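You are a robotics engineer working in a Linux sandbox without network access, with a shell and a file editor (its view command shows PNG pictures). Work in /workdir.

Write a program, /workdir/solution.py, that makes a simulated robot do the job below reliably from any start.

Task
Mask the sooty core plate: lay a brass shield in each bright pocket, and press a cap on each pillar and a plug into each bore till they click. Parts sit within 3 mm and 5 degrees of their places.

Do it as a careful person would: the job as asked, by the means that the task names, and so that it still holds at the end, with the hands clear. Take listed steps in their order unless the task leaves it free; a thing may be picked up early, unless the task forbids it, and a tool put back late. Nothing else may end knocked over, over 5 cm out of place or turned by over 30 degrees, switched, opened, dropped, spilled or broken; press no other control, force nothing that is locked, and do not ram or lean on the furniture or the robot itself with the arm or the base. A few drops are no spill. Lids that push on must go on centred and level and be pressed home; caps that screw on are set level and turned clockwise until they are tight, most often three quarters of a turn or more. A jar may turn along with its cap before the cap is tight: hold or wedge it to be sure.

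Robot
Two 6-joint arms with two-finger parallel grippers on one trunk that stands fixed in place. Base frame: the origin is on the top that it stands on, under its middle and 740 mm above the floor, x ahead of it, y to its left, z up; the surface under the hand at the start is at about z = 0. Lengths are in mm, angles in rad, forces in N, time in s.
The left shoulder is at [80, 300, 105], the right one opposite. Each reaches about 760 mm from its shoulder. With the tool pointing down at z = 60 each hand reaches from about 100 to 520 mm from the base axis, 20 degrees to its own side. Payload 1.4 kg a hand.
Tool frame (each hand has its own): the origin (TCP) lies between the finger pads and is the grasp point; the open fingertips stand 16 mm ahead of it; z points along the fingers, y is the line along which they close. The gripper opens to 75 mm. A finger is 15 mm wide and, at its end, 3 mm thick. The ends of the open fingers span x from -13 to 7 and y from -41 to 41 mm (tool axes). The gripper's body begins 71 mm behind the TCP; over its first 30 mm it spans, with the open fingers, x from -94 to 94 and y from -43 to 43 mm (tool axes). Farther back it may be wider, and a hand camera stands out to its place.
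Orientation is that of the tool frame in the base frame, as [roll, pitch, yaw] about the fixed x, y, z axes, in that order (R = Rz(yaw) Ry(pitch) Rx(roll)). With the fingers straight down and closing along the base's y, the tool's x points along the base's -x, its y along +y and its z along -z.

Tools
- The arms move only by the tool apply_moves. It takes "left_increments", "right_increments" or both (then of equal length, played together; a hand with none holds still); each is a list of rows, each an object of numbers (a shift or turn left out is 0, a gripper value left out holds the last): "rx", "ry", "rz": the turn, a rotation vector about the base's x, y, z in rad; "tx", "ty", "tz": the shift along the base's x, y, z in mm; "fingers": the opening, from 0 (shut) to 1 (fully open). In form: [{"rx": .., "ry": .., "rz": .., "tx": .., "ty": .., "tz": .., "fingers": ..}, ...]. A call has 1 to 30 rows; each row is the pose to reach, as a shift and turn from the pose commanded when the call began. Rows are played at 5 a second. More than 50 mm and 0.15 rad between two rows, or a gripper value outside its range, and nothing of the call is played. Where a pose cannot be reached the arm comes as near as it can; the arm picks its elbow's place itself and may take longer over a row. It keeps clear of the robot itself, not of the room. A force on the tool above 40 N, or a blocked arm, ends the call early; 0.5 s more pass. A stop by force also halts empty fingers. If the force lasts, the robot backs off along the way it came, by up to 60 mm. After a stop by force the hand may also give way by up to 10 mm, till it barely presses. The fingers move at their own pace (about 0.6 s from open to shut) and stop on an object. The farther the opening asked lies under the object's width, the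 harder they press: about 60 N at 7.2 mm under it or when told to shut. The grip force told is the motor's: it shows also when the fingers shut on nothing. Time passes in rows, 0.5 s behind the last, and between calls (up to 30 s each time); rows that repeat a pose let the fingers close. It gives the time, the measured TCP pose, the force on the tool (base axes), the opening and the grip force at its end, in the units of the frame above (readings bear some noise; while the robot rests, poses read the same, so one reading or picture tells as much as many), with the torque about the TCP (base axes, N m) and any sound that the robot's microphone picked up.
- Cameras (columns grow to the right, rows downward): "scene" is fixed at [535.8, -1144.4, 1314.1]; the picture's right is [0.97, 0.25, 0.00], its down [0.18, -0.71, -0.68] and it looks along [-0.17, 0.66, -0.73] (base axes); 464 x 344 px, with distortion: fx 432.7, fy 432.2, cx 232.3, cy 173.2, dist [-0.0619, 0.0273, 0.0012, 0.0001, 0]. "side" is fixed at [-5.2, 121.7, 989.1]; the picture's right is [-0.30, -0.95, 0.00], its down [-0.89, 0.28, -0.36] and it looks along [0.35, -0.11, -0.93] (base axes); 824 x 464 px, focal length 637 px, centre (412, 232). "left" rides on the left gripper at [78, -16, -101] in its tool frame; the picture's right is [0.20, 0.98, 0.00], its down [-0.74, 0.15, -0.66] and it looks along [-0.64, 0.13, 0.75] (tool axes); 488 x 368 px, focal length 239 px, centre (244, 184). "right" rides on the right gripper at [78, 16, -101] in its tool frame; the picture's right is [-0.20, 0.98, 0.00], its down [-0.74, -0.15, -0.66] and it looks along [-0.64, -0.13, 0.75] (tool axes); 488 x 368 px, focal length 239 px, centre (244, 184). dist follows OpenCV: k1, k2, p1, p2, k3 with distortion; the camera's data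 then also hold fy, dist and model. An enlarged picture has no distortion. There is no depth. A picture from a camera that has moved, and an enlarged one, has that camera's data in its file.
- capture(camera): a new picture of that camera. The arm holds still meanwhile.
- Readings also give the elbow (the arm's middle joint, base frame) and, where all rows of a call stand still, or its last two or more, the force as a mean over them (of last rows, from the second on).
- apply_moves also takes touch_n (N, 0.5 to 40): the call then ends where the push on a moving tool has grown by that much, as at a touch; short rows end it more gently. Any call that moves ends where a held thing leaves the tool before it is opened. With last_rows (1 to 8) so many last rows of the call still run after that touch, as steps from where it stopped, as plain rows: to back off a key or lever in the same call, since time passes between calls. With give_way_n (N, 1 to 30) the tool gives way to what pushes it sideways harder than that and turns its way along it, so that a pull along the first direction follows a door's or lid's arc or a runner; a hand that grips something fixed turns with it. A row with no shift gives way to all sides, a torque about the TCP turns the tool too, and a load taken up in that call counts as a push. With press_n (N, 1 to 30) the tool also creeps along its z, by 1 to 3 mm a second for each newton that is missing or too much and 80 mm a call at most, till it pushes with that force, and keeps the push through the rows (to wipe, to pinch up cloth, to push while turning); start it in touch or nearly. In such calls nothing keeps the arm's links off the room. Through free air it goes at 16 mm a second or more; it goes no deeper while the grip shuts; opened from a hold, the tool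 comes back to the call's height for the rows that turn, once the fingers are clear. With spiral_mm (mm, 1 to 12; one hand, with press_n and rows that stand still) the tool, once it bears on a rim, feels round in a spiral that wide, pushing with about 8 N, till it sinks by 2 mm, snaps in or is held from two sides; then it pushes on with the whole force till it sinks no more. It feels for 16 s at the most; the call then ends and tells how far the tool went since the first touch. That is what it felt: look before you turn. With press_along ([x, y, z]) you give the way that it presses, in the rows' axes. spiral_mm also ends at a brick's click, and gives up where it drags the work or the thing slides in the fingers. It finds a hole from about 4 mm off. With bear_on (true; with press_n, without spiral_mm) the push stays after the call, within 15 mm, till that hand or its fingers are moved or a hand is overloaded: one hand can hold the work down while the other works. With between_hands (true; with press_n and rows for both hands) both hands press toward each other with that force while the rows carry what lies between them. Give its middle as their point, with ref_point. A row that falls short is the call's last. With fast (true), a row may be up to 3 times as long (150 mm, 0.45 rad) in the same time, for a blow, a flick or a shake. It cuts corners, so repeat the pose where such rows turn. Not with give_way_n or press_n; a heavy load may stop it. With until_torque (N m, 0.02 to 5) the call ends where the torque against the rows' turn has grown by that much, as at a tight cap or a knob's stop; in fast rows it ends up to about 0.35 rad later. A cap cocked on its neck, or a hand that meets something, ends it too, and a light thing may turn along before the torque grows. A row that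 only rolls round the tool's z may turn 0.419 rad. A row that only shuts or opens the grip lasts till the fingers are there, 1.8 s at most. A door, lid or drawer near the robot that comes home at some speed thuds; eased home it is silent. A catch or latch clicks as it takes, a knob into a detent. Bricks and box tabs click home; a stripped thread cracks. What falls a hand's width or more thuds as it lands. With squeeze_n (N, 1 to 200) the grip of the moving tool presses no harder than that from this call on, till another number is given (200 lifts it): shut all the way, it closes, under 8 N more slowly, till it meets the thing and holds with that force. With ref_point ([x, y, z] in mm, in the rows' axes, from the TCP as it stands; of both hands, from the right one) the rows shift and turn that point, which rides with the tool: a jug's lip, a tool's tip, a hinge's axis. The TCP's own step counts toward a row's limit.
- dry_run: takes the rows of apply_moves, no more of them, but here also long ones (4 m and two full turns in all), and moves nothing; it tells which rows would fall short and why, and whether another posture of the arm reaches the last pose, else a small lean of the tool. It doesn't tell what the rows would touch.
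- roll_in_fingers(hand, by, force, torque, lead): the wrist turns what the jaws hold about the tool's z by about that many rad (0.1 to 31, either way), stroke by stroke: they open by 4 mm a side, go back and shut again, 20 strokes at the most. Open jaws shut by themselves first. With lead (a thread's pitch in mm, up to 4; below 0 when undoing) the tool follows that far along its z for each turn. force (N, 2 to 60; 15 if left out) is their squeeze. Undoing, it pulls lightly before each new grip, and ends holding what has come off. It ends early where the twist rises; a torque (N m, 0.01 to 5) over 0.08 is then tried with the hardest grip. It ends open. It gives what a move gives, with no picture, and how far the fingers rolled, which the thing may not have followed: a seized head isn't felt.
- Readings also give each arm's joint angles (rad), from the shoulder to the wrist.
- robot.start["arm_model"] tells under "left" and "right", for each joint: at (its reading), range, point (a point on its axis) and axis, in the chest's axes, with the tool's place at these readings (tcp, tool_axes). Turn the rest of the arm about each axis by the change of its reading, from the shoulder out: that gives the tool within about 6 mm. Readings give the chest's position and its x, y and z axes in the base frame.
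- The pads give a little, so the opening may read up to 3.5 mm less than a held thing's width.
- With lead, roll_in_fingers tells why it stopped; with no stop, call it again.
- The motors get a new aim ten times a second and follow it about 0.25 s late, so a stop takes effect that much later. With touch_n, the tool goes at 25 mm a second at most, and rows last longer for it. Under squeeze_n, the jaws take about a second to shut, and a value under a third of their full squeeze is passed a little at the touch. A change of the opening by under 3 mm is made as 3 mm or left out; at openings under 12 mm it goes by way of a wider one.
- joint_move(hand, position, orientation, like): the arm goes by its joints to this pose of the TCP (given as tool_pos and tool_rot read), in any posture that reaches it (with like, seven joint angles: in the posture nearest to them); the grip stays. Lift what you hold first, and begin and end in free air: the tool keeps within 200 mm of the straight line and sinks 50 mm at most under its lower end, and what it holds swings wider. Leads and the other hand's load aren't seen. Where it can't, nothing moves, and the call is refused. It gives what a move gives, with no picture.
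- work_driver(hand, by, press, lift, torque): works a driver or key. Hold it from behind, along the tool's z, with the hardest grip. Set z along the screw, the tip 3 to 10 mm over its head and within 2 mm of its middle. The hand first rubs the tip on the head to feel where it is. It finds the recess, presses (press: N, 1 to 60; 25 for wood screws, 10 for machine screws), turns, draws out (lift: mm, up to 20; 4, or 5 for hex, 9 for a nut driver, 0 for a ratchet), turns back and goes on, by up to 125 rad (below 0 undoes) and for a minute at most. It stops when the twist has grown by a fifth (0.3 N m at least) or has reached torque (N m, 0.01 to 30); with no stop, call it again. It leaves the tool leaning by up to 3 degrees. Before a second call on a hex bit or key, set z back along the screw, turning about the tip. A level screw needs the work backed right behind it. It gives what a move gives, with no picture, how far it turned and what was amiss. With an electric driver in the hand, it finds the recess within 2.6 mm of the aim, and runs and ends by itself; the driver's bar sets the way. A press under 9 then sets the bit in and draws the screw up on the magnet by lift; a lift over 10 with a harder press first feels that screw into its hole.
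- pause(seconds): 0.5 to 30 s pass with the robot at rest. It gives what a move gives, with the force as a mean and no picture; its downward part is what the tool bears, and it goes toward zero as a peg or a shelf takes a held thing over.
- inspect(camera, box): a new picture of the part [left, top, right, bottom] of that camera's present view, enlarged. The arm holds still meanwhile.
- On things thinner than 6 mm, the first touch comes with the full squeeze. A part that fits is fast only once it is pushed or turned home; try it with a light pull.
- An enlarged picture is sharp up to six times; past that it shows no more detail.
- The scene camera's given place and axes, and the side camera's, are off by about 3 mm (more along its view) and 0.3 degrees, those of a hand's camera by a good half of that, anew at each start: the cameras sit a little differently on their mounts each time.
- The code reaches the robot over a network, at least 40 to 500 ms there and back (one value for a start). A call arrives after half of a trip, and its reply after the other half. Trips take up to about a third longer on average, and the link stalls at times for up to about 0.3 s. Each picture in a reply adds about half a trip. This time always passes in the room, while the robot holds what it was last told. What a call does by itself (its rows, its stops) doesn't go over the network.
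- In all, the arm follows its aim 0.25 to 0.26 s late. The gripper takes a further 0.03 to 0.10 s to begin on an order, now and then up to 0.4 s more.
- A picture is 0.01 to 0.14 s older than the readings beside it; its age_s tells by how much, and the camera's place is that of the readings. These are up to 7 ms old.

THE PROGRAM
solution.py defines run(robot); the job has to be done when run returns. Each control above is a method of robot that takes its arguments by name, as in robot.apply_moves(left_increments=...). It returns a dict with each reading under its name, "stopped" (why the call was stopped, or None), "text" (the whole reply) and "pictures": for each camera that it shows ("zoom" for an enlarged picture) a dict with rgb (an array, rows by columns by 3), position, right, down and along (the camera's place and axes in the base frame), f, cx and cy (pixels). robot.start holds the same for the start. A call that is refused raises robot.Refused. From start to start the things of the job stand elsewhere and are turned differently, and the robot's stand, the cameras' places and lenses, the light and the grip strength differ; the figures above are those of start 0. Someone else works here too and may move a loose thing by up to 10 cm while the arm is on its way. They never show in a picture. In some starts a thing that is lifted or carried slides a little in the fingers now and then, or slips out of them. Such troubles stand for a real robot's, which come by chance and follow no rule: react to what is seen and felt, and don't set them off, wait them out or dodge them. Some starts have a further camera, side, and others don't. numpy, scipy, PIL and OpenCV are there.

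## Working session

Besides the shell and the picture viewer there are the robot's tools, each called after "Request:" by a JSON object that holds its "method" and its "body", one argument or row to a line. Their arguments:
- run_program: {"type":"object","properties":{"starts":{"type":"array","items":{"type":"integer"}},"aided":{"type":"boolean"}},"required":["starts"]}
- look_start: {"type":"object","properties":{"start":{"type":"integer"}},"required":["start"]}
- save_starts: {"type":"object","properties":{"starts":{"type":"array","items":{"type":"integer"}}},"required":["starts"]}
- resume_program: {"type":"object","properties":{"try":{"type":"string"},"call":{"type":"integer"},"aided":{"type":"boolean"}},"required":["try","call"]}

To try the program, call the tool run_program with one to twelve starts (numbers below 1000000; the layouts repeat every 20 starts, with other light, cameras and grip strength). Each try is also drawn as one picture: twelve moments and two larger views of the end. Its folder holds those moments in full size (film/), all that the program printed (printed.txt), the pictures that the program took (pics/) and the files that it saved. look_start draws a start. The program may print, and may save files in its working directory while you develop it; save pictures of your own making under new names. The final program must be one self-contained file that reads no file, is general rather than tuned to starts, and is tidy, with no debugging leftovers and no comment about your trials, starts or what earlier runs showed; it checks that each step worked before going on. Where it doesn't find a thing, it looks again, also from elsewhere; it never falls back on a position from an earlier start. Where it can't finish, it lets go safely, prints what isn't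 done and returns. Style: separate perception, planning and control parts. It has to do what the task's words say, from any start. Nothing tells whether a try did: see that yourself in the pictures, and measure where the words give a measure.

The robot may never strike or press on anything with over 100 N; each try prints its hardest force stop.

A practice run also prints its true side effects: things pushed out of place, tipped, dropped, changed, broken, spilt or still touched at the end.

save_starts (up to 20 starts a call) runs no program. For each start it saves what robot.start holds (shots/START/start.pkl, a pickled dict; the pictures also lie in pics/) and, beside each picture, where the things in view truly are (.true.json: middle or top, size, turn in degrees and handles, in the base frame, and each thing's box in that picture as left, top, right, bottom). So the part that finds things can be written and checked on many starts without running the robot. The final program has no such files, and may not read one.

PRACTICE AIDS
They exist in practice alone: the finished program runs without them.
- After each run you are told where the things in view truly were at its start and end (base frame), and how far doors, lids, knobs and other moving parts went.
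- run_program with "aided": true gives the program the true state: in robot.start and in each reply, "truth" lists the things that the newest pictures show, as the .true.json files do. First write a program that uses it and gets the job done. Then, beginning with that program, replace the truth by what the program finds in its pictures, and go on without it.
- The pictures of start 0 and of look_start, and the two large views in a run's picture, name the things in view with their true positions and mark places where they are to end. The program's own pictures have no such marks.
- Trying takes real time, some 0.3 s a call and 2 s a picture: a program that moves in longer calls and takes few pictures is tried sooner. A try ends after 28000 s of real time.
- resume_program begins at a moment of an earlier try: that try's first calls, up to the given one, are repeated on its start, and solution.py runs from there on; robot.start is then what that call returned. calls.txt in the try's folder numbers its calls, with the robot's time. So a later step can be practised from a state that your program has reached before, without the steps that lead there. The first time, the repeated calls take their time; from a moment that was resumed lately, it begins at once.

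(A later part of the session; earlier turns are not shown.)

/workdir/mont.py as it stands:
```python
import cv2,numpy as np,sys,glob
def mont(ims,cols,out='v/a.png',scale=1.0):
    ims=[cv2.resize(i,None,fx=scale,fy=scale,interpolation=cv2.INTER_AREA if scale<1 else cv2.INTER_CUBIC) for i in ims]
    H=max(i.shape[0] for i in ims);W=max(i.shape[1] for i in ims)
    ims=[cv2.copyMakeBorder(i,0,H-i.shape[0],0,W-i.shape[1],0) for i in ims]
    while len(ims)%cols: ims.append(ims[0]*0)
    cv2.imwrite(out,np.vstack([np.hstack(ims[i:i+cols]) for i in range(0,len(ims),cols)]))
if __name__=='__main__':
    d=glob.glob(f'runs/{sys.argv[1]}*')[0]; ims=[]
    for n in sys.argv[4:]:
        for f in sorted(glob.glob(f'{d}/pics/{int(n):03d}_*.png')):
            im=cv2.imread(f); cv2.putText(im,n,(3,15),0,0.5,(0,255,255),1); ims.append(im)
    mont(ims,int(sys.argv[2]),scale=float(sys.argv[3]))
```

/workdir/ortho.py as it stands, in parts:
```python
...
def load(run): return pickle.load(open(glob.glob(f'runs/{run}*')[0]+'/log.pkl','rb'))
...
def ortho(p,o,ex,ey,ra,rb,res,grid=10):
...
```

Request:
{"method": "run_program", "body": {
  "starts": [0,5,18],
  "aided": true
}}

```text
start 0: the program ran to its end; ended at 80 s after 104 calls; force stops 0; side effects: none; picture: runs/004_start0/film.png
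truly, at the start (base frame, mm): oblong shield middle [420.0, -321.0, 25.0], turned 122.0 degrees; round shield middle [277.0, 240.0, 25.0], turned -65.0 degrees; pillar cap middle [433.0, 209.0, 24.0], turned -169.0 degrees; pillar cap middle [496.0, 55.0, 24.0], turned -74.0 degrees; pillar cap middle [397.0, 282.0, 24.0], turned 2.0 degrees; wide pillar cap middle [352.0, 123.0, 29.0], turned -102.0 degrees; large bore plug middle [281.0, -165.0, 27.0], turned -93.0 degrees; large bore plug middle [286.0, 137.0, 27.0], turned -38.0 degrees; small bore plug middle [332.0, -162.0, 22.0], turned 89.0 degrees; small bore plug middle [361.0, -303.0, 22.0], turned 136.0 degrees; blue t-shirt middle [343.0, -521.0, 46.0], its own corners (two of the hem, then the upper outer ends) [[386.0, -423.0, 2.0], [367.0, -455.0, 2.0], [303.0, -424.0, 31.0], [317.0, -425.0, 4.0]], the middle of its top edge [322.0, -580.0, 79.0], 12% lying open; sooty core plate middle [372.0, -20.0, 39.0], turned -90.0 degrees; blue kit board middle [372.0, -20.0, 11.0], turned -90.0 degrees
truly, at the end (base frame, mm): oblong shield middle [420.0, -321.0, 25.0], turned 122.0 degrees; round shield middle [277.0, 240.0, 25.0], turned -65.0 degrees; pillar cap middle [433.0, 209.0, 24.0], turned -169.0 degrees; pillar cap middle [496.0, 55.0, 24.0], turned -74.0 degrees; pillar cap middle [397.0, 282.0, 24.0], turned 2.0 degrees; wide pillar cap middle [352.0, 123.0, 29.0], turned -102.0 degrees; large bore plug middle [281.0, -165.0, 27.0], turned -93.0 degrees; large bore plug middle [286.0, 137.0, 27.0], turned -38.0 degrees; small bore plug middle [332.0, -162.0, 22.0], turned 89.0 degrees; small bore plug middle [361.0, -303.0, 22.0], turned 136.0 degrees; blue t-shirt middle [343.0, -521.0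, 46.0], its own corners (two of the hem, then the upper outer ends) [[386.0, -423.0, 2.0], [367.0, -455.0, 2.0], [303.0, -424.0, 31.0], [317.0, -425.0, 4.0]], the middle of its top edge [322.0, -580.0, 79.0], 12% lying open; sooty core plate middle [372.0, -20.0, 39.0], turned -90.0 degrees; blue kit board middle [372.0, -20.0, 11.0], turned -90.0 degrees; folded blue t-shirt middle [381.0, -799.0, 29.0], turned -89.0 degrees; folded blue t-shirt middle [398.0, -794.0, 9.0], turned -91.0 degrees
 1.344, 1.655] None
 35.4 [375.4, -4.1, 112.0] [3.136, 0.038, -1.904] F [0.2, 0.7, 0.7] gap 29.6 0.0 q [0.686, 0.632, 0.0, 1.037, 1.491, 1.604, 1.923] None
 37.0 [374.1, 9.1, 161.3] [3.126, -0.234, -1.764] F [2.8, -1.5, 1.0] gap 29.6 0.1 q [0.567, 0.476, 0.0, 1.147, 1.447, 1.347, 1.95] None
 47.5 [364.8, -93.2, 144.9] [-3.126, 0.037, -0.81] F [-3.3, -2.6, -2.5] gap 30.4 0.0 q [0.698, 0.349, 0.0, 1.328, 1.45, 1.534, -1.634] None
 49.8 [329.9, 8.5, 138.8] [3.131, -0.407, -0.581] F [0.2, 0.8, 0.5] gap 30.4 0.1 q [1.112, 0.576, 0.0, 1.148, 1.48, 1.972, -1.435] None
 52.0 [370.1, -67.1, 106.9] [3.115, 0.014, -1.143] F [4.1, 4.6, 1.6] gap 30.4 0.0 q [0.742, 0.525, 0.0, 1.229, 1.407, 1.548, -1.257] None
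 53.9 [356.7, -48.8, 115.8] [3.14, 0.419, -1.309] F [3.3, 2.5, 1.7] gap 30.4 0.1 q [0.637, 0.365, 0.0, 1.419, 1.199, 1.183, -1.164] None
 55.1 [386.9, -49.1, 114.7] [-3.126, 0.513, -1.393] F [-6.1, -2.4, -1.5] gap 30.4 0.0 q [0.56, 0.401, 0.0, 1.388, 1.129, 1.105, -1.133] None
 57.9 [306.8, -70.4, 148.9] [3.131, 0.05, -2.401] F [2.8, 2.0, -0.4] gap 30.4 0.1 q [0.744, 0.387, 0.0, 1.257, 1.445, 1.56, 0.003] None
 59.9 [298.6, -78.7, 121.7] [-3.133, 0.401, -2.757] F [3.0, 3.2, 2.0] gap 30.4 0.1 q [0.78, 0.016, 0.0, 1.827, 0.929, 1.731, 0.368] None
 61.3 [251.4, -68.6, 150.3] [-3.138, 0.365, -2.707] F [1.6, 0.8, -0.2] gap 30.4 0.0 q [0.909, -0.038, 0.0, 1.761, 1.094, 1.738, 0.449] None
 63.2 [334.5, -47.3, 118.6] [-3.14, 0.136, -3.035] F [-3.1, -3.8, -2.6] gap 30.4 0.1 q [0.712, 0.431, 0.0, 1.307, 1.292, 1.649, 0.6] None
 64.7 [316.8, 28.4, 126.6] [3.122, 0.199, -2.879] F [-0.9, -0.8, 0.7] gap 30.4 0.0 q [0.887, 0.569, 0.0, 1.068, 1.332, 1.672, 0.614] None
 66.3 [255.6, -58.8, 135.4] [-3.117, 0.485, -2.883] F [1.9, 3.2, 1.6] gap 30.4 0.0 q [0.983, -0.058, 0.0, 1.854, 0.984, 1.902, 0.668] None
 67.6 [277.3, -55.9, 128.0] [3.123, 0.517, -2.985] F [-0.9, -0.3, 2.1] gap 30.4 0.0 q [0.93, -0.035, 0.0, 1.871, 0.906, 1.908, 0.698] None
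 69.6 [362.3, 26.8, 115.4] [-3.138, 0.312, 2.714] F [-4.4, -3.7, -2.8] gap 30.4 0.0 q [0.845, 0.7, 0.0, 0.897, 1.456, 1.869, 1.258] None
 71.0 [320.0, -15.3, 135.6] [-3.121, 0.302, 2.641] F [2.8, 4.3, 2.0] gap 30.4 0.1 q [0.852, 0.45, 0.0, 1.208, 1.438, 1.871, 1.349] None
 73.9 [369.0, -7.9, 157.9] [3.136, -0.517, 1.995] F [-3.5, -1.1, -0.3] gap 30.4 0.1 q [0.471, 0.503, 0.0, 1.234, 1.37, 1.056, 1.627] None
 75.3 [403.2, 17.7, 131.6] [3.142, -0.356, 1.836] F [-4.7, -3.2, -1.9] gap 30.4 0.0 q [0.541, 0.616, 0.0, 1.094, 1.33, 1.229, 1.862] None

start 5: the program ran to its end; ended at 76 s after 102 calls; force stops 0; side effects: none; picture: runs/004_start5/film.png
truly, at the start (base frame, mm): oblong shield middle [339.0, -258.0, 25.0], turned -14.0 degrees; round shield middle [330.0, 258.0, 25.0], turned -90.0 degrees; pillar cap middle [410.0, 312.0, 24.0], turned -87.0 degrees; pillar cap middle [393.0, -113.0, 24.0], turned 110.0 degrees; pillar cap middle [218.0, 210.0, 24.0], turned 93.0 degrees; wide pillar cap middle [428.0, 81.0, 29.0], turned -61.0 degrees; large bore plug middle [280.0, -249.0, 27.0], turned -96.0 degrees; large bore plug middle [305.0, 319.0, 27.0], turned 100.0 degrees; small bore plug middle [302.0, -108.0, 22.0], turned 59.0 degrees; small bore plug middle [241.0, -222.0, 22.0], turned 59.0 degrees; blue t-shirt middle [293.0, -471.0, 46.0], its own corners (two of the hem, then the upper outer ends) [[336.0, -373.0, 2.0], [317.0, -405.0, 2.0], [253.0, -374.0, 31.0], [267.0, -375.0, 4.0]], the middle of its top edge [272.0, -530.0, 79.0], 12% lying open; sooty core plate middle [322.0, 30.0, 39.0], turned -90.0 degrees; blue kit board middle [322.0, 30.0, 11.0], turned -90.0 degrees
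truly, at the end (base frame, mm): oblong shield middle [339.0, -258.0, 25.0], turned -14.0 degrees; round shield middle [330.0, 258.0, 25.0], turned -90.0 degrees; pillar cap middle [410.0, 312.0, 24.0], turned -87.0 degrees; pillar cap middle [393.0, -113.0, 24.0], turned 110.0 degrees; pillar cap middle [218.0, 210.0, 24.0], turned 93.0 degrees; wide pillar cap middle [428.0, 81.0, 29.0], turned -61.0 degrees; large bore plug middle [280.0, -249.0, 27.0], turned -96.0 degrees; large bore plug middle [305.0, 319.0, 27.0], turned 100.0 degrees; small bore plug middle [302.0, -108.0, 22.0], turned 59.0 degrees; small bore plug middle [241.0, -222.0, 22.0], turned 59.0 degrees; blue t-shirt middle [293.0, -471.0, 46.0], its own corners (two of the hem, then the upper outer ends) [[336.0, -373.0, 2.0], [317.0, -405.0, 2.0], [253.0, -374.0, 31.0], [267.0, -375.0, 4.0]], the middle of its top edge [272.0, -530.0, 79.0], 12% lying open; folded blue t-shirt middle [331.0, -749.0, 29.0], turned -89.0 degrees; folded blue t-shirt middle [348.0, -744.0, 9.0], turned -91.0 degrees; sooty core plate middle [322.0, 30.0, 39.0], turned -90.0 degrees; blue kit board middle [322.0, 30.0, 11.0], turned -90.0 degrees
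 1.368, 1.518, 1.831] None
 30.9 [335.8, 34.4, 163.0] [-3.136, -0.157, -1.874] F [-4.6, 2.8, -3.8] gap 29.6 0.1 q [0.592, 0.321, 0.0, 1.335, 1.435, 1.421, 1.864] None
 32.3 [325.3, 57.1, 166.9] [3.126, -0.258, -1.763] F [4.3, -2.9, 2.2] gap 29.6 0.1 q [0.513, 0.192, 0.0, 1.517, 1.367, 1.321, 1.897] None
 43.2 [320.8, -44.0, 143.2] [-3.128, 0.03, -0.634] F [-2.6, -4.0, -2.7] gap 29.6 0.0 q [0.883, 0.339, 0.0, 1.349, 1.442, 1.539, -1.625] None
 44.8 [309.4, 5.7, 127.6] [-3.14, -0.285, -0.429] F [1.5, 2.0, 1.1] gap 29.6 0.1 q [1.114, 0.424, 0.0, 1.375, 1.332, 1.855, -1.6] None
 46.2 [278.6, 51.1, 133.3] [3.138, -0.415, -0.433] F [-1.0, -6.2, -3.0] gap 29.6 0.0 q [1.274, 0.595, 0.0, 1.145, 1.466, 1.981, -1.421] None
 48.5 [322.8, -14.9, 108.3] [3.124, 0.011, -0.971] F [3.8, 6.0, 1.7] gap 29.6 0.0 q [0.927, 0.522, 0.0, 1.23, 1.403, 1.555, -1.244] None
 50.1 [320.0, -30.3, 163.9] [-3.129, 0.333, -1.168] F [3.7, 3.6, 3.0] gap 29.6 0.1 q [0.773, 0.356, 0.0, 1.232, 1.417, 1.265, -1.178] None
 51.5 [317.0, -3.4, 126.1] [-3.13, 0.424, -1.14] F [-1.5, -1.4, 0.6] gap 29.6 0.1 q [0.791, 0.37, 0.0, 1.37, 1.23, 1.18, -1.176] None
 54.8 [275.9, 40.7, 126.7] [3.115, 0.171, -2.503] F [1.0, 0.7, 0.9] gap 29.6 0.0 q [0.983, 0.534, 0.0, 1.124, 1.314, 1.602, 0.34] None
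 56.5 [251.7, -36.1, 113.7] [-3.131, 0.382, -2.592] F [1.9, 3.8, 1.5] gap 29.6 0.2 q [0.974, 0.038, 0.0, 1.831, 0.923, 1.735, 0.396] None
 58.3 [271.1, 67.0, 129.1] [-3.138, 0.238, -2.707] F [-2.3, -4.9, -3.3] gap 29.6 0.1 q [1.045, 0.581, 0.0, 1.038, 1.328, 1.709, 0.597] None
 59.8 [281.6, 4.5, 105.4] [-3.128, 0.089, -2.855] F [4.6, 4.9, 2.1] gap 29.6 0.0 q [0.902, 0.49, 0.0, 1.278, 1.309, 1.634, 0.614] None
 61.4 [284.4, -14.2, 105.7] [3.12, 0.447, -2.909] F [3.0, 3.6, 1.0] gap 29.6 0.1 q [0.956, 0.148, 0.0, 1.751, 0.883, 1.845, 0.668] None
 63.2 [267.8, -2.9, 121.7] [3.14, 0.238, 3.068] F [-1.9, -2.5, -1.6] gap 29.6 0.0 q [0.951, 0.319, 0.0, 1.445, 1.25, 1.772, 1.012] None
 66.4 [326.3, 47.5, 156.9] [3.131, -0.532, 2.173] F [-2.7, -1.0, -1.0] gap 29.6 0.0 q [0.634, 0.564, 0.0, 1.152, 1.395, 1.038, 1.614] None
 68.2 [336.3, 50.3, 111.6] [3.138, -0.103, 2.248] F [-4.7, -6.2, -3.1] gap 29.6 0.0 q [0.768, 0.677, 0.0, 0.991, 1.459, 1.47, 1.663] None
 70.0 [316.7, 68.4, 163.5] [-3.119, -0.4, 1.969] F [2.6, 2.8, 1.0] gap 29.6 0.0 q [0.737, 0.508, 0.0, 1.155, 1.363, 1.187, 1.927] None
 71.4 [308.3, 20.8, 151.7] [3.138, -0.193, 1.95] F [0.3, 0.3, -1.1] gap 29.6 0.3 q [0.738, 0.374, 0.0, 1.319, 1.375, 1.391, 1.937] None

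start 18: the program ran to its end; ended at 111 s after 103 calls; force stops 0; side effects: none; picture: runs/004_start18/film.png
truly, at the start (base frame, mm): oblong shield middle [295.0, -407.0, 25.0], turned -115.0 degrees; round shield middle [209.0, 46.0, 25.0], turned -32.0 degrees; pillar cap middle [309.0, 99.0, 24.0], turned 160.0 degrees; pillar cap middle [479.0, -25.0, 17.0], turned 24.0 degrees; pillar cap middle [344.0, 166.0, 24.0], turned -174.0 degrees; wide pillar cap middle [484.0, -214.0, 15.0], turned 89.0 degrees; large bore plug middle [221.0, -316.0, 27.0], turned -86.0 degrees; large bore plug middle [426.0, 151.0, 27.0], turned -90.0 degrees; small bore plug middle [431.0, -273.0, 22.0], turned 11.0 degrees; small bore plug middle [370.0, -355.0, 22.0], turned 75.0 degrees; sooty core plate middle [322.0, -120.0, 39.0], turned -90.0 degrees; blue kit board middle [322.0, -120.0, 11.0], turned -90.0 degrees; blue t-shirt middle [293.0, -621.0, 46.0], its own corners (two of the hem, then the upper outer ends) [[336.0, -523.0, 2.0], [317.0, -555.0, 2.0], [253.0, -524.0, 31.0], [267.0, -525.0, 4.0]], the middle of its top edge [272.0, -680.0, 79.0], 12% lying open
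truly, at the end (base frame, mm): oblong shield middle [295.0, -407.0, 25.0], turned -115.0 degrees; round shield middle [209.0, 46.0, 25.0], turned -32.0 degrees; pillar cap middle [309.0, 99.0, 24.0], turned 160.0 degrees; pillar cap middle [479.0, -25.0, 17.0], turned 24.0 degrees; pillar cap middle [344.0, 166.0, 24.0], turned -174.0 degrees; wide pillar cap middle [484.0, -214.0, 15.0], turned 89.0 degrees; large bore plug middle [221.0, -316.0, 27.0], turned -86.0 degrees; large bore plug middle [426.0, 151.0, 27.0], turned -90.0 degrees; small bore plug middle [431.0, -273.0, 22.0], turned 11.0 degrees; small bore plug middle [370.0, -355.0, 22.0], turned 75.0 degrees; blue t-shirt middle [293.0, -621.0, 46.0], its own corners (two of the hem, then the upper outer ends) [[336.0, -523.0, 2.0], [317.0, -555.0, 2.0], [253.0, -524.0, 31.0], [267.0, -525.0, 4.0]], the middle of its top edge [272.0, -680.0, 79.0], 12% lying open; sooty core plate middle [322.0, -120.0, 39.0], turned -90.0 degrees; blue kit board middle [322.0, -120.0, 11.0], turned -90.0 degrees
ne
 43.6 [277.8, -93.8, 113.4] [3.133, 0.518, 3.133] F [1.2, -3.4, 0.5] gap 30.5 0.1 q [1.157, 0.579, 0.0, 1.127, 1.215, 2.044, 1.098] None
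 45.9 [248.5, -106.0, 128.9] [-3.114, 0.445, -3.028] F [-2.2, 6.8, -3.7] gap 30.5 0.1 q [1.203, 0.634, 0.0, 0.963, 1.395, 1.993, 1.278] None
 58.9 [324.5, -169.3, 210.9] [-3.11, -0.421, -0.49] F [0.0, 0.2, 0.7] gap 30.5 0.0 q [0.815, -0.133, 0.0, 1.74, 1.384, 1.967, -1.871] None
 62.7 [335.1, -235.2, 129.1] [3.117, 0.33, -1.459] F [-3.5, 0.4, -0.5] gap 30.5 0.0 q [0.187, 0.052, 0.0, 1.735, 1.356, 1.241, -1.499] None
 65.2 [332.5, -156.0, 164.5] [-3.124, 0.232, -1.41] F [1.0, 0.2, -0.1] gap 30.5 0.1 q [0.503, 0.119, 0.0, 1.522, 1.405, 1.358, -1.216] None
 69.6 [231.4, -153.6, 117.3] [3.137, 0.412, -2.915] F [1.8, 0.8, 2.3] gap 30.5 0.0 q [0.763, -0.374, 0.0, 2.162, 0.991, 1.773, 0.497] None
 71.8 [195.1, -148.4, 166.4] [3.138, 0.37, -2.836] F [-0.8, -2.4, -3.5] gap 30.5 0.0 q [0.894, -0.394, 0.0, 1.969, 1.253, 1.77, 0.555] None
 74.5 [281.6, -78.0, 109.0] [-3.126, 0.304, -2.958] F [-2.7, -2.6, -2.6] gap 30.5 0.0 q [0.808, 0.075, 0.0, 1.798, 1.03, 1.759, 0.604] None
 77.0 [313.2, -64.0, 131.7] [3.126, 0.183, 3.037] F [-2.9, -2.6, -2.1] gap 30.5 0.1 q [0.717, 0.274, 0.0, 1.47, 1.264, 1.695, 0.812] None
 79.2 [290.6, -107.7, 123.5] [-3.136, 0.263, 2.957] F [2.1, 2.5, 1.9] gap 30.5 0.0 q [0.7, 0.061, 0.0, 1.751, 1.164, 1.777, 0.867] None
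 81.9 [345.2, -118.9, 127.0] [3.136, -0.057, 2.705] F [-4.4, -2.8, -2.3] gap 30.5 0.1 q [0.442, 0.386, 0.0, 1.367, 1.422, 1.524, 0.878] None
 85.0 [350.0, -166.3, 125.9] [-3.133, -0.573, 2.039] F [-1.6, 0.2, -0.9] gap 30.5 0.1 q [0.059, 0.384, 0.0, 1.573, 1.445, 1.054, 1.091] None
 88.6 [308.1, -68.4, 112.6] [-3.115, 0.281, 2.588] F [1.7, 0.6, -0.6] gap 30.5 0.0 q [0.766, 0.257, 0.0, 1.564, 1.276, 1.85, 1.316] None
 91.1 [228.2, -59.6, 139.5] [3.112, 0.529, 2.868] F [2.0, 1.2, 0.6] gap 30.5 0.2 q [1.112, -0.021, 0.0, 1.794, 1.229, 2.084, 1.342] None
 95.7 [363.4, -166.2, 133.2] [3.131, -0.545, 1.759] F [-4.3, 0.2, -0.9] gap 30.5 0.1 q [0.037, 0.234, 0.0, 1.717, 1.271, 1.031, 1.4] None
 99.7 [271.3, -36.2, 131.0] [3.136, 0.249, 2.615] F [-1.6, -3.7, -1.7] gap 30.5 0.0 q [0.89, 0.237, 0.0, 1.511, 1.347, 1.817, 1.412] None
 102.4 [284.9, -51.7, 124.0] [3.123, 0.347, 2.22] F [-0.7, -0.8, -0.3] gap 30.5 0.0 q [0.881, 0.258, 0.0, 1.517, 1.429, 1.913, 1.81] None
 105.2 [332.1, -79.6, 116.0] [-3.115, 0.077, 1.881] F [2.2, 2.3, 2.0] gap 30.5 0.1 q [0.592, 0.29, 0.0, 1.518, 1.381, 1.637, 1.854] None
```

```bash
cd /workdir; ls runs; python3 - <<'E'
from ortho import *
L=load('003')
im=ortho(L[1][2]['pictures']['zoom'],np.array([372,-20,36.]),np.array([0,-1.,0]),np.array([-1.,0,0]),(-125,125),(-85,85),6)
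cv2.imwrite('v/b.png',im)
E
```

```text
002_start0
003_start1
004_start0
004_start18
004_start5
```

View /workdir/v/b.png

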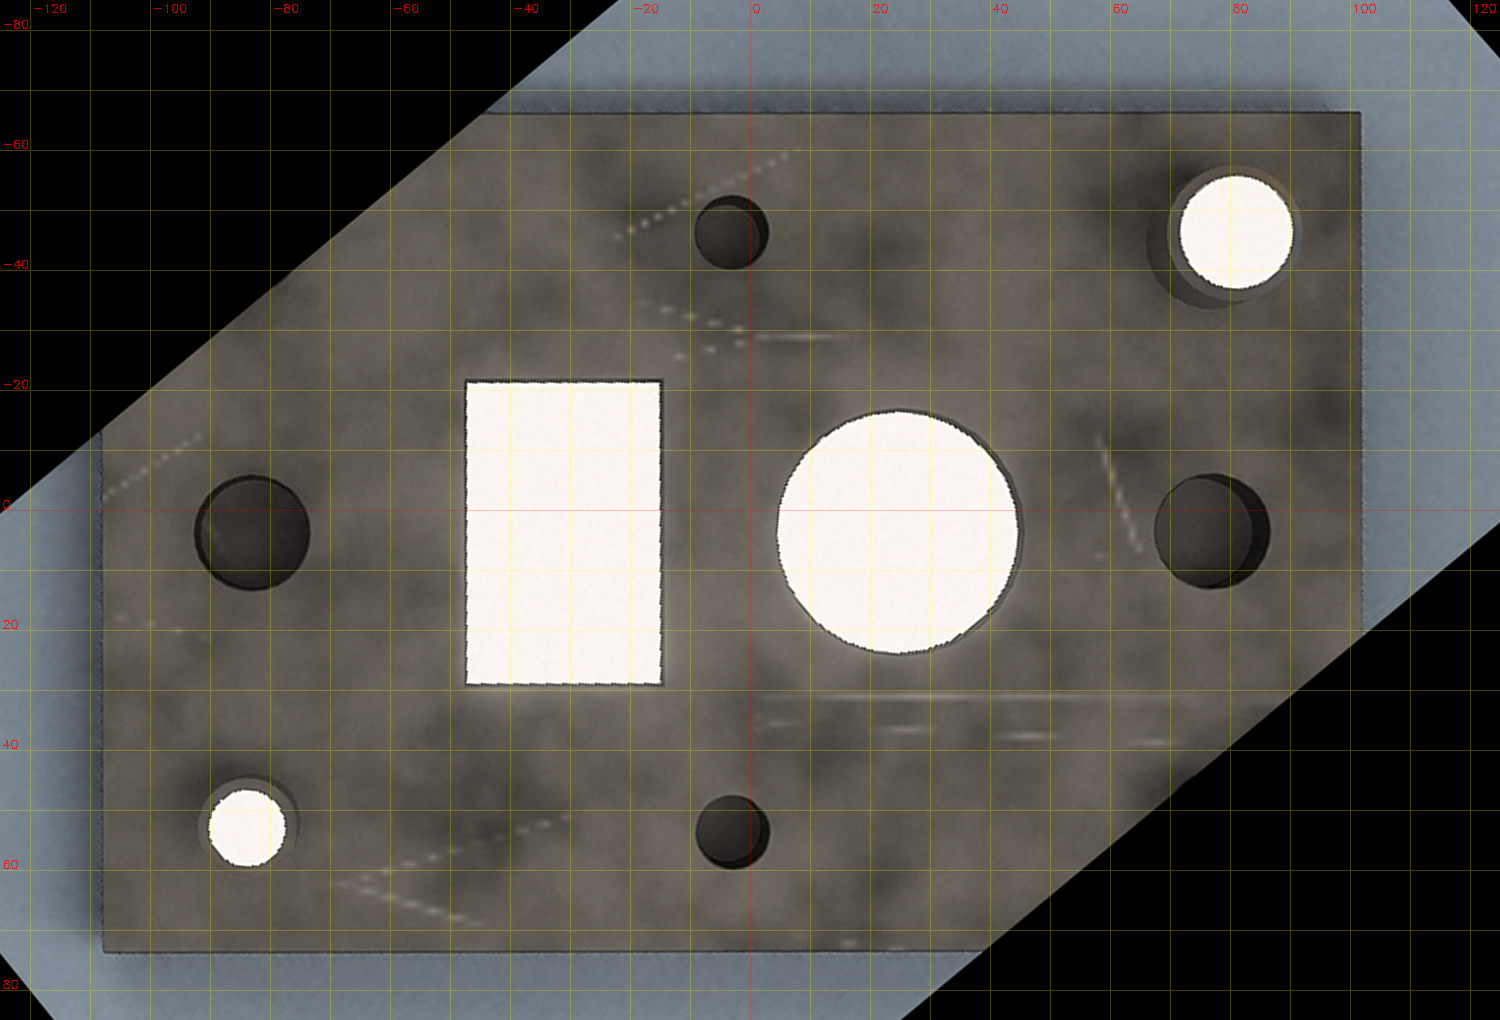

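```bash
cd /workdir; python3 - <<'E'
from ortho import *
L=load('004_start5')
ims=[r['pictures'][c]['rgb'][...,::-1] for n,k,r in L[1:] for c in r['pictures']]
mont([ims[i] for i in (0,1,6,7,14,15,28,29,34,35,50,51)],4,scale=0.9)
L=load('003')
ims=[L[i][2]['pictures']['zoom'] for i in range(2,12)]
E
```

```text
(no output)
```

View /workdir/v/a.png

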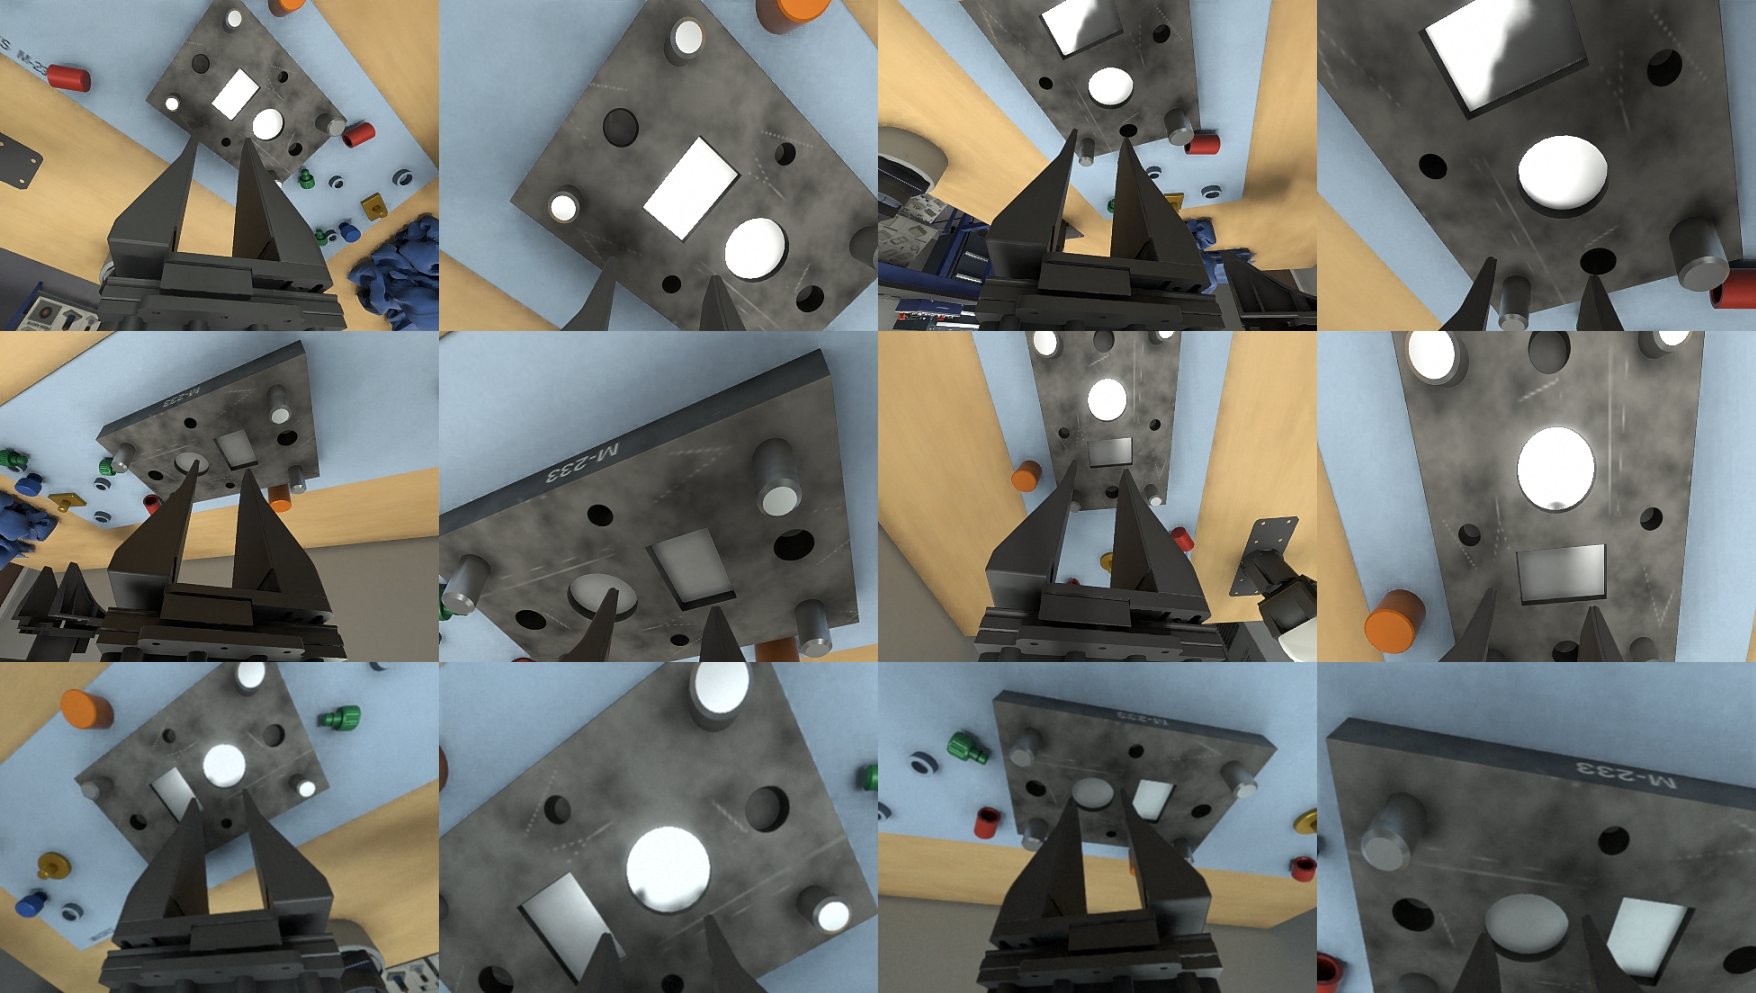

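```bash
mkdir -p /workdir/src; cd /workdir; cat > src/10_geometry.py <<'E'
# ----------------------------------------------------------------------------
# Geometry helpers and the arm's kinematics (mm, rad; poses are 4 x 4 matrices)
# ----------------------------------------------------------------------------

UP = np.array([0.0, 0.0, 1.0])
SIDE = {"left": 1.0, "right": -1.0}
JOINT_LOW = np.array([-2.583, -1.536, 0.035, -1.536, 0.035, -2.059])
JOINT_HIGH = np.array([3.019, 2.059, 3.054, 1.536, 3.107, 2.059])
UPPER_ARM, FOREARM, WRIST = 264.0, np.array([245.0, 0.0, 60.0]), 74.0
FLANGE_TO_TCP = np.array([166.3, 0.0, -44.0])
FLANGE_AXES = np.array([[0.0, 0.0, 1.0], [0.0, 1.0, 0.0], [-1.0, 0.0, 0.0]])
TOOL_DOWN = np.diag([-1.0, 1.0, -1.0])


def unit(v):
    return v / np.maximum(np.linalg.norm(v, axis=-1, keepdims=True), 1e-9)


def rot(axis, angle):
    """Rotations about coordinate axis 0, 1 or 2 by any array of angles."""
    angle = np.asarray(angle, float)
    i, j = (axis + 1) % 3, (axis + 2) % 3
    matrix = np.zeros(angle.shape + (3, 3))
    matrix[..., axis, axis] = 1.0
    matrix[..., i, i] = matrix[..., j, j] = np.cos(angle)
    matrix[..., j, i] = np.sin(angle)
    matrix[..., i, j] = -np.sin(angle)
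    return matrix


def turn(vector):
    return cv2.Rodrigues(np.asarray(vector, float))[0]


def turn_vector(matrix):
    return Rotation.from_matrix(matrix).as_rotvec()


def pose(axes, origin):
    axes, origin = np.asarray(axes, float), np.asarray(origin, float)
    matrix = np.zeros(np.broadcast_shapes(axes.shape[:-2], origin.shape[:-1]) + (4, 4))
    matrix[..., :3, :3], matrix[..., :3, 3], matrix[..., 3, 3] = axes, origin, 1.0
    return matrix


def inverse(matrix):
    axes = np.swapaxes(matrix[..., :3, :3], -1, -2)
    return pose(axes, -apply_axes(axes, matrix[..., :3, 3]))


def apply_axes(axes, vector):
    return (axes @ np.asarray(vector, float)[..., None])[..., 0]


def carry(matrix, points):
    """Points (n x 3) moved by one pose or by a stack of poses."""
    return points @ np.swapaxes(matrix[..., :3, :3], -1, -2) + matrix[..., None, :3, 3]


def shifted(matrix, shift):
    return pose(matrix[..., :3, :3], matrix[..., :3, 3] + shift)


def nudged(matrix, step):
    """The pose shifted by step[:3] and turned about its origin by step[3:]."""
    return pose(turn(step[3:]) @ matrix[:3, :3], matrix[:3, 3] + step[:3])


def difference(goal, start):
    """The step for which nudged(start, step) is the goal."""
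    return np.concatenate([goal[:3, 3] - start[:3, 3], turn_vector(goal[:3, :3] @ start[:3, :3].T)])


def angle_between(a, b):
    return np.arccos(np.clip(np.sum(unit(a) * unit(b), -1), -1.0, 1.0))


def wrapped(angle, period=2 * np.pi):
    return (angle + period / 2) % period - period / 2


def tool_axes(heading, lean):
    """Fingers down, camera behind; a positive lean points them toward the heading."""
    return rot(2, heading) @ rot(1, -np.asarray(lean, float)) @ TOOL_DOWN


def shoulder(hand):
    return np.array([60.0, 300.0 * SIDE[hand], 105.0])


def chain(hand, q):
    """Tool pose, points on the joint axes and these axes, for joint angles (... x 6)."""
    side, q = SIDE[hand], np.asarray(q, float)
    steps = (
        (2, -side, 0.0, (20.0, 0.0, 0.0)),
        (1, 1.0, 0.0, (0.0, 0.0, UPPER_ARM)),
        (1, 1.0, np.pi / 2, FOREARM),
        (1, 1.0, 0.0, (WRIST, 0.0, 0.0)),
        (2, side, np.pi / 2, (0.0, 0.0, 0.0)),
        (0, -side, 0.0, FLANGE_TO_TCP),
    )
    axes, point = np.eye(3), shoulder(hand) + np.zeros(q.shape[:-1] + (3,))
    points, directions = [], []
    for i, (axis, sense, zero, link) in enumerate(steps):
        axes = axes @ rot(axis, sense * (q[..., i] - zero))
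        points.append(point)
        directions.append(sense * axes[..., axis])
        point = point + apply_axes(axes, link)
    return pose(axes @ FLANGE_AXES, point), np.stack(points, -2), np.stack(directions, -2)


def forward(hand, q):
    return chain(hand, q)[0]


def jacobian(hand, q):
    tool, points, axes = chain(hand, q)
    return np.concatenate([np.cross(axes, tool[:3, 3] - points), axes], 1).T


def joints_for(hand, tool):
    """Joint angles (elbow up) for tool poses; not a number where the arm is too short."""
    side, axes = SIDE[hand], tool[..., :3, :3]
    wrist = tool[..., :3, 3] - apply_axes(axes @ FLANGE_AXES.T, FLANGE_TO_TCP) - shoulder(hand)
    bearing = np.arctan2(wrist[..., 1], wrist[..., 0])
    local = rot(2, -bearing) @ axes @ FLANGE_AXES.T
    swing = np.arcsin(np.clip(local[..., 1, 0], -1.0, 1.0))
    pitch = np.arctan2(-local[..., 2, 0], local[..., 0, 0])
    rest = rot(2, -swing) @ rot(1, -pitch) @ local
    roll = np.arctan2(rest[..., 2, 1], rest[..., 1, 1])
    out = np.hypot(wrist[..., 0], wrist[..., 1]) - 20.0 - WRIST * np.cos(pitch)
    high = wrist[..., 2] + WRIST * np.sin(pitch)
    span = np.hypot(out, high)
    cosine = (span**2 + UPPER_ARM**2 - FOREARM @ FOREARM) / (2 * span * UPPER_ARM)
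    upper = np.arctan2(out, high) - np.arccos(np.where(abs(cosine) < 0.995, cosine, np.nan))
    fore = np.arctan2(UPPER_ARM * np.cos(upper) - high, out - UPPER_ARM * np.sin(upper))
    fore = fore + np.arctan2(FOREARM[2], FOREARM[0])
    return np.stack([-side * bearing, upper, fore - upper + np.pi / 2, pitch - fore,
                     side * swing + np.pi / 2, -side * roll], -1)


def joint_margin(q):
    return np.nan_to_num(np.minimum(q - JOINT_LOW, JOINT_HIGH - q).min(-1), nan=-1.0)
E
cat > src/00_head.py <<'E'
"""Mask the sooty core plate: shields into the pockets, plugs into the bores, caps onto the pillars."""

from dataclasses import dataclass, field

import cv2
import numpy as np
from scipy.spatial.transform import Rotation
E
cat > loc0.py <<'E'
# offline: fit the plate model and the camera poses together
import numpy as np,cv2,pickle,glob
exec(open('src/00_head.py').read()); exec(open('src/10_geometry.py').read())
from mont import mont
np.set_printoptions(precision=3,suppress=True,linewidth=180)
def load(run): return pickle.load(open(glob.glob(f'runs/{run}*')[0]+'/log.pkl','rb'))
def campose(p):
    u,_,vt=np.linalg.svd(np.stack([p['right'],p['down'],p['along']],1)); return pose(u@vt,p['position'])
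def toolpose(r,h): return pose(Rotation.from_euler('xyz',r[h+'_tool_rot']).as_matrix(),r[h+'_tool_pos'])
def proj(p,C,P):
    d=(P-C[:3,3])@C[:3,:3]; return p['f']*d[...,:2]/np.maximum(d[...,2:],1)+[p['cx']-.5,p['cy']-.5]
def fingers(gap):
    sec=[(16,-4,6,3),(0,-19,7,6),(-20,-38,8,11),(-55,-93,9,27),(-70,-94,9,27)]
    F=[np.array([[x,s*(gap/2+y),z] for z,a,b,t in sec for x in (a,b) for y in (0,t)],float) for s in (1,-1)]
    return F+[np.array([[x,y,z] for x in (-94,9) for y in (-gap/2-27,gap/2+27) for z in (-63,-85)],float)]
if __name__=='__main__':
    L=load('004_start5'); ims=[]
    for i in [3,6,15,27,60,70]:
        while L[i][0]!='capture': i+=1
        h=L[i][1]['camera']; p=L[i][2]['pictures'][h]; T=toolpose(L[i-1][2],h); C=campose(p)
        im=cv2.resize(p['rgb'][...,::-1],None,fx=1,fy=1).copy()
        for F in fingers(L[i-1][2][h+'_finger_gap']):
            cv2.polylines(im,[cv2.convexHull(proj(p,C,carry(T,F)).round().astype(np.int32))],True,(0,255,255))
        P=np.array([[70,105,36],[-70,105,36],[-70,-105,36],[70,-105,36]])+[322,30,0]
        cv2.polylines(im,[proj(p,C,P).round().astype(np.int32)],True,(0,0,255)); ims.append(im)
    mont(ims,3)
E
python3 loc0.py
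```

```text
(no output)
```

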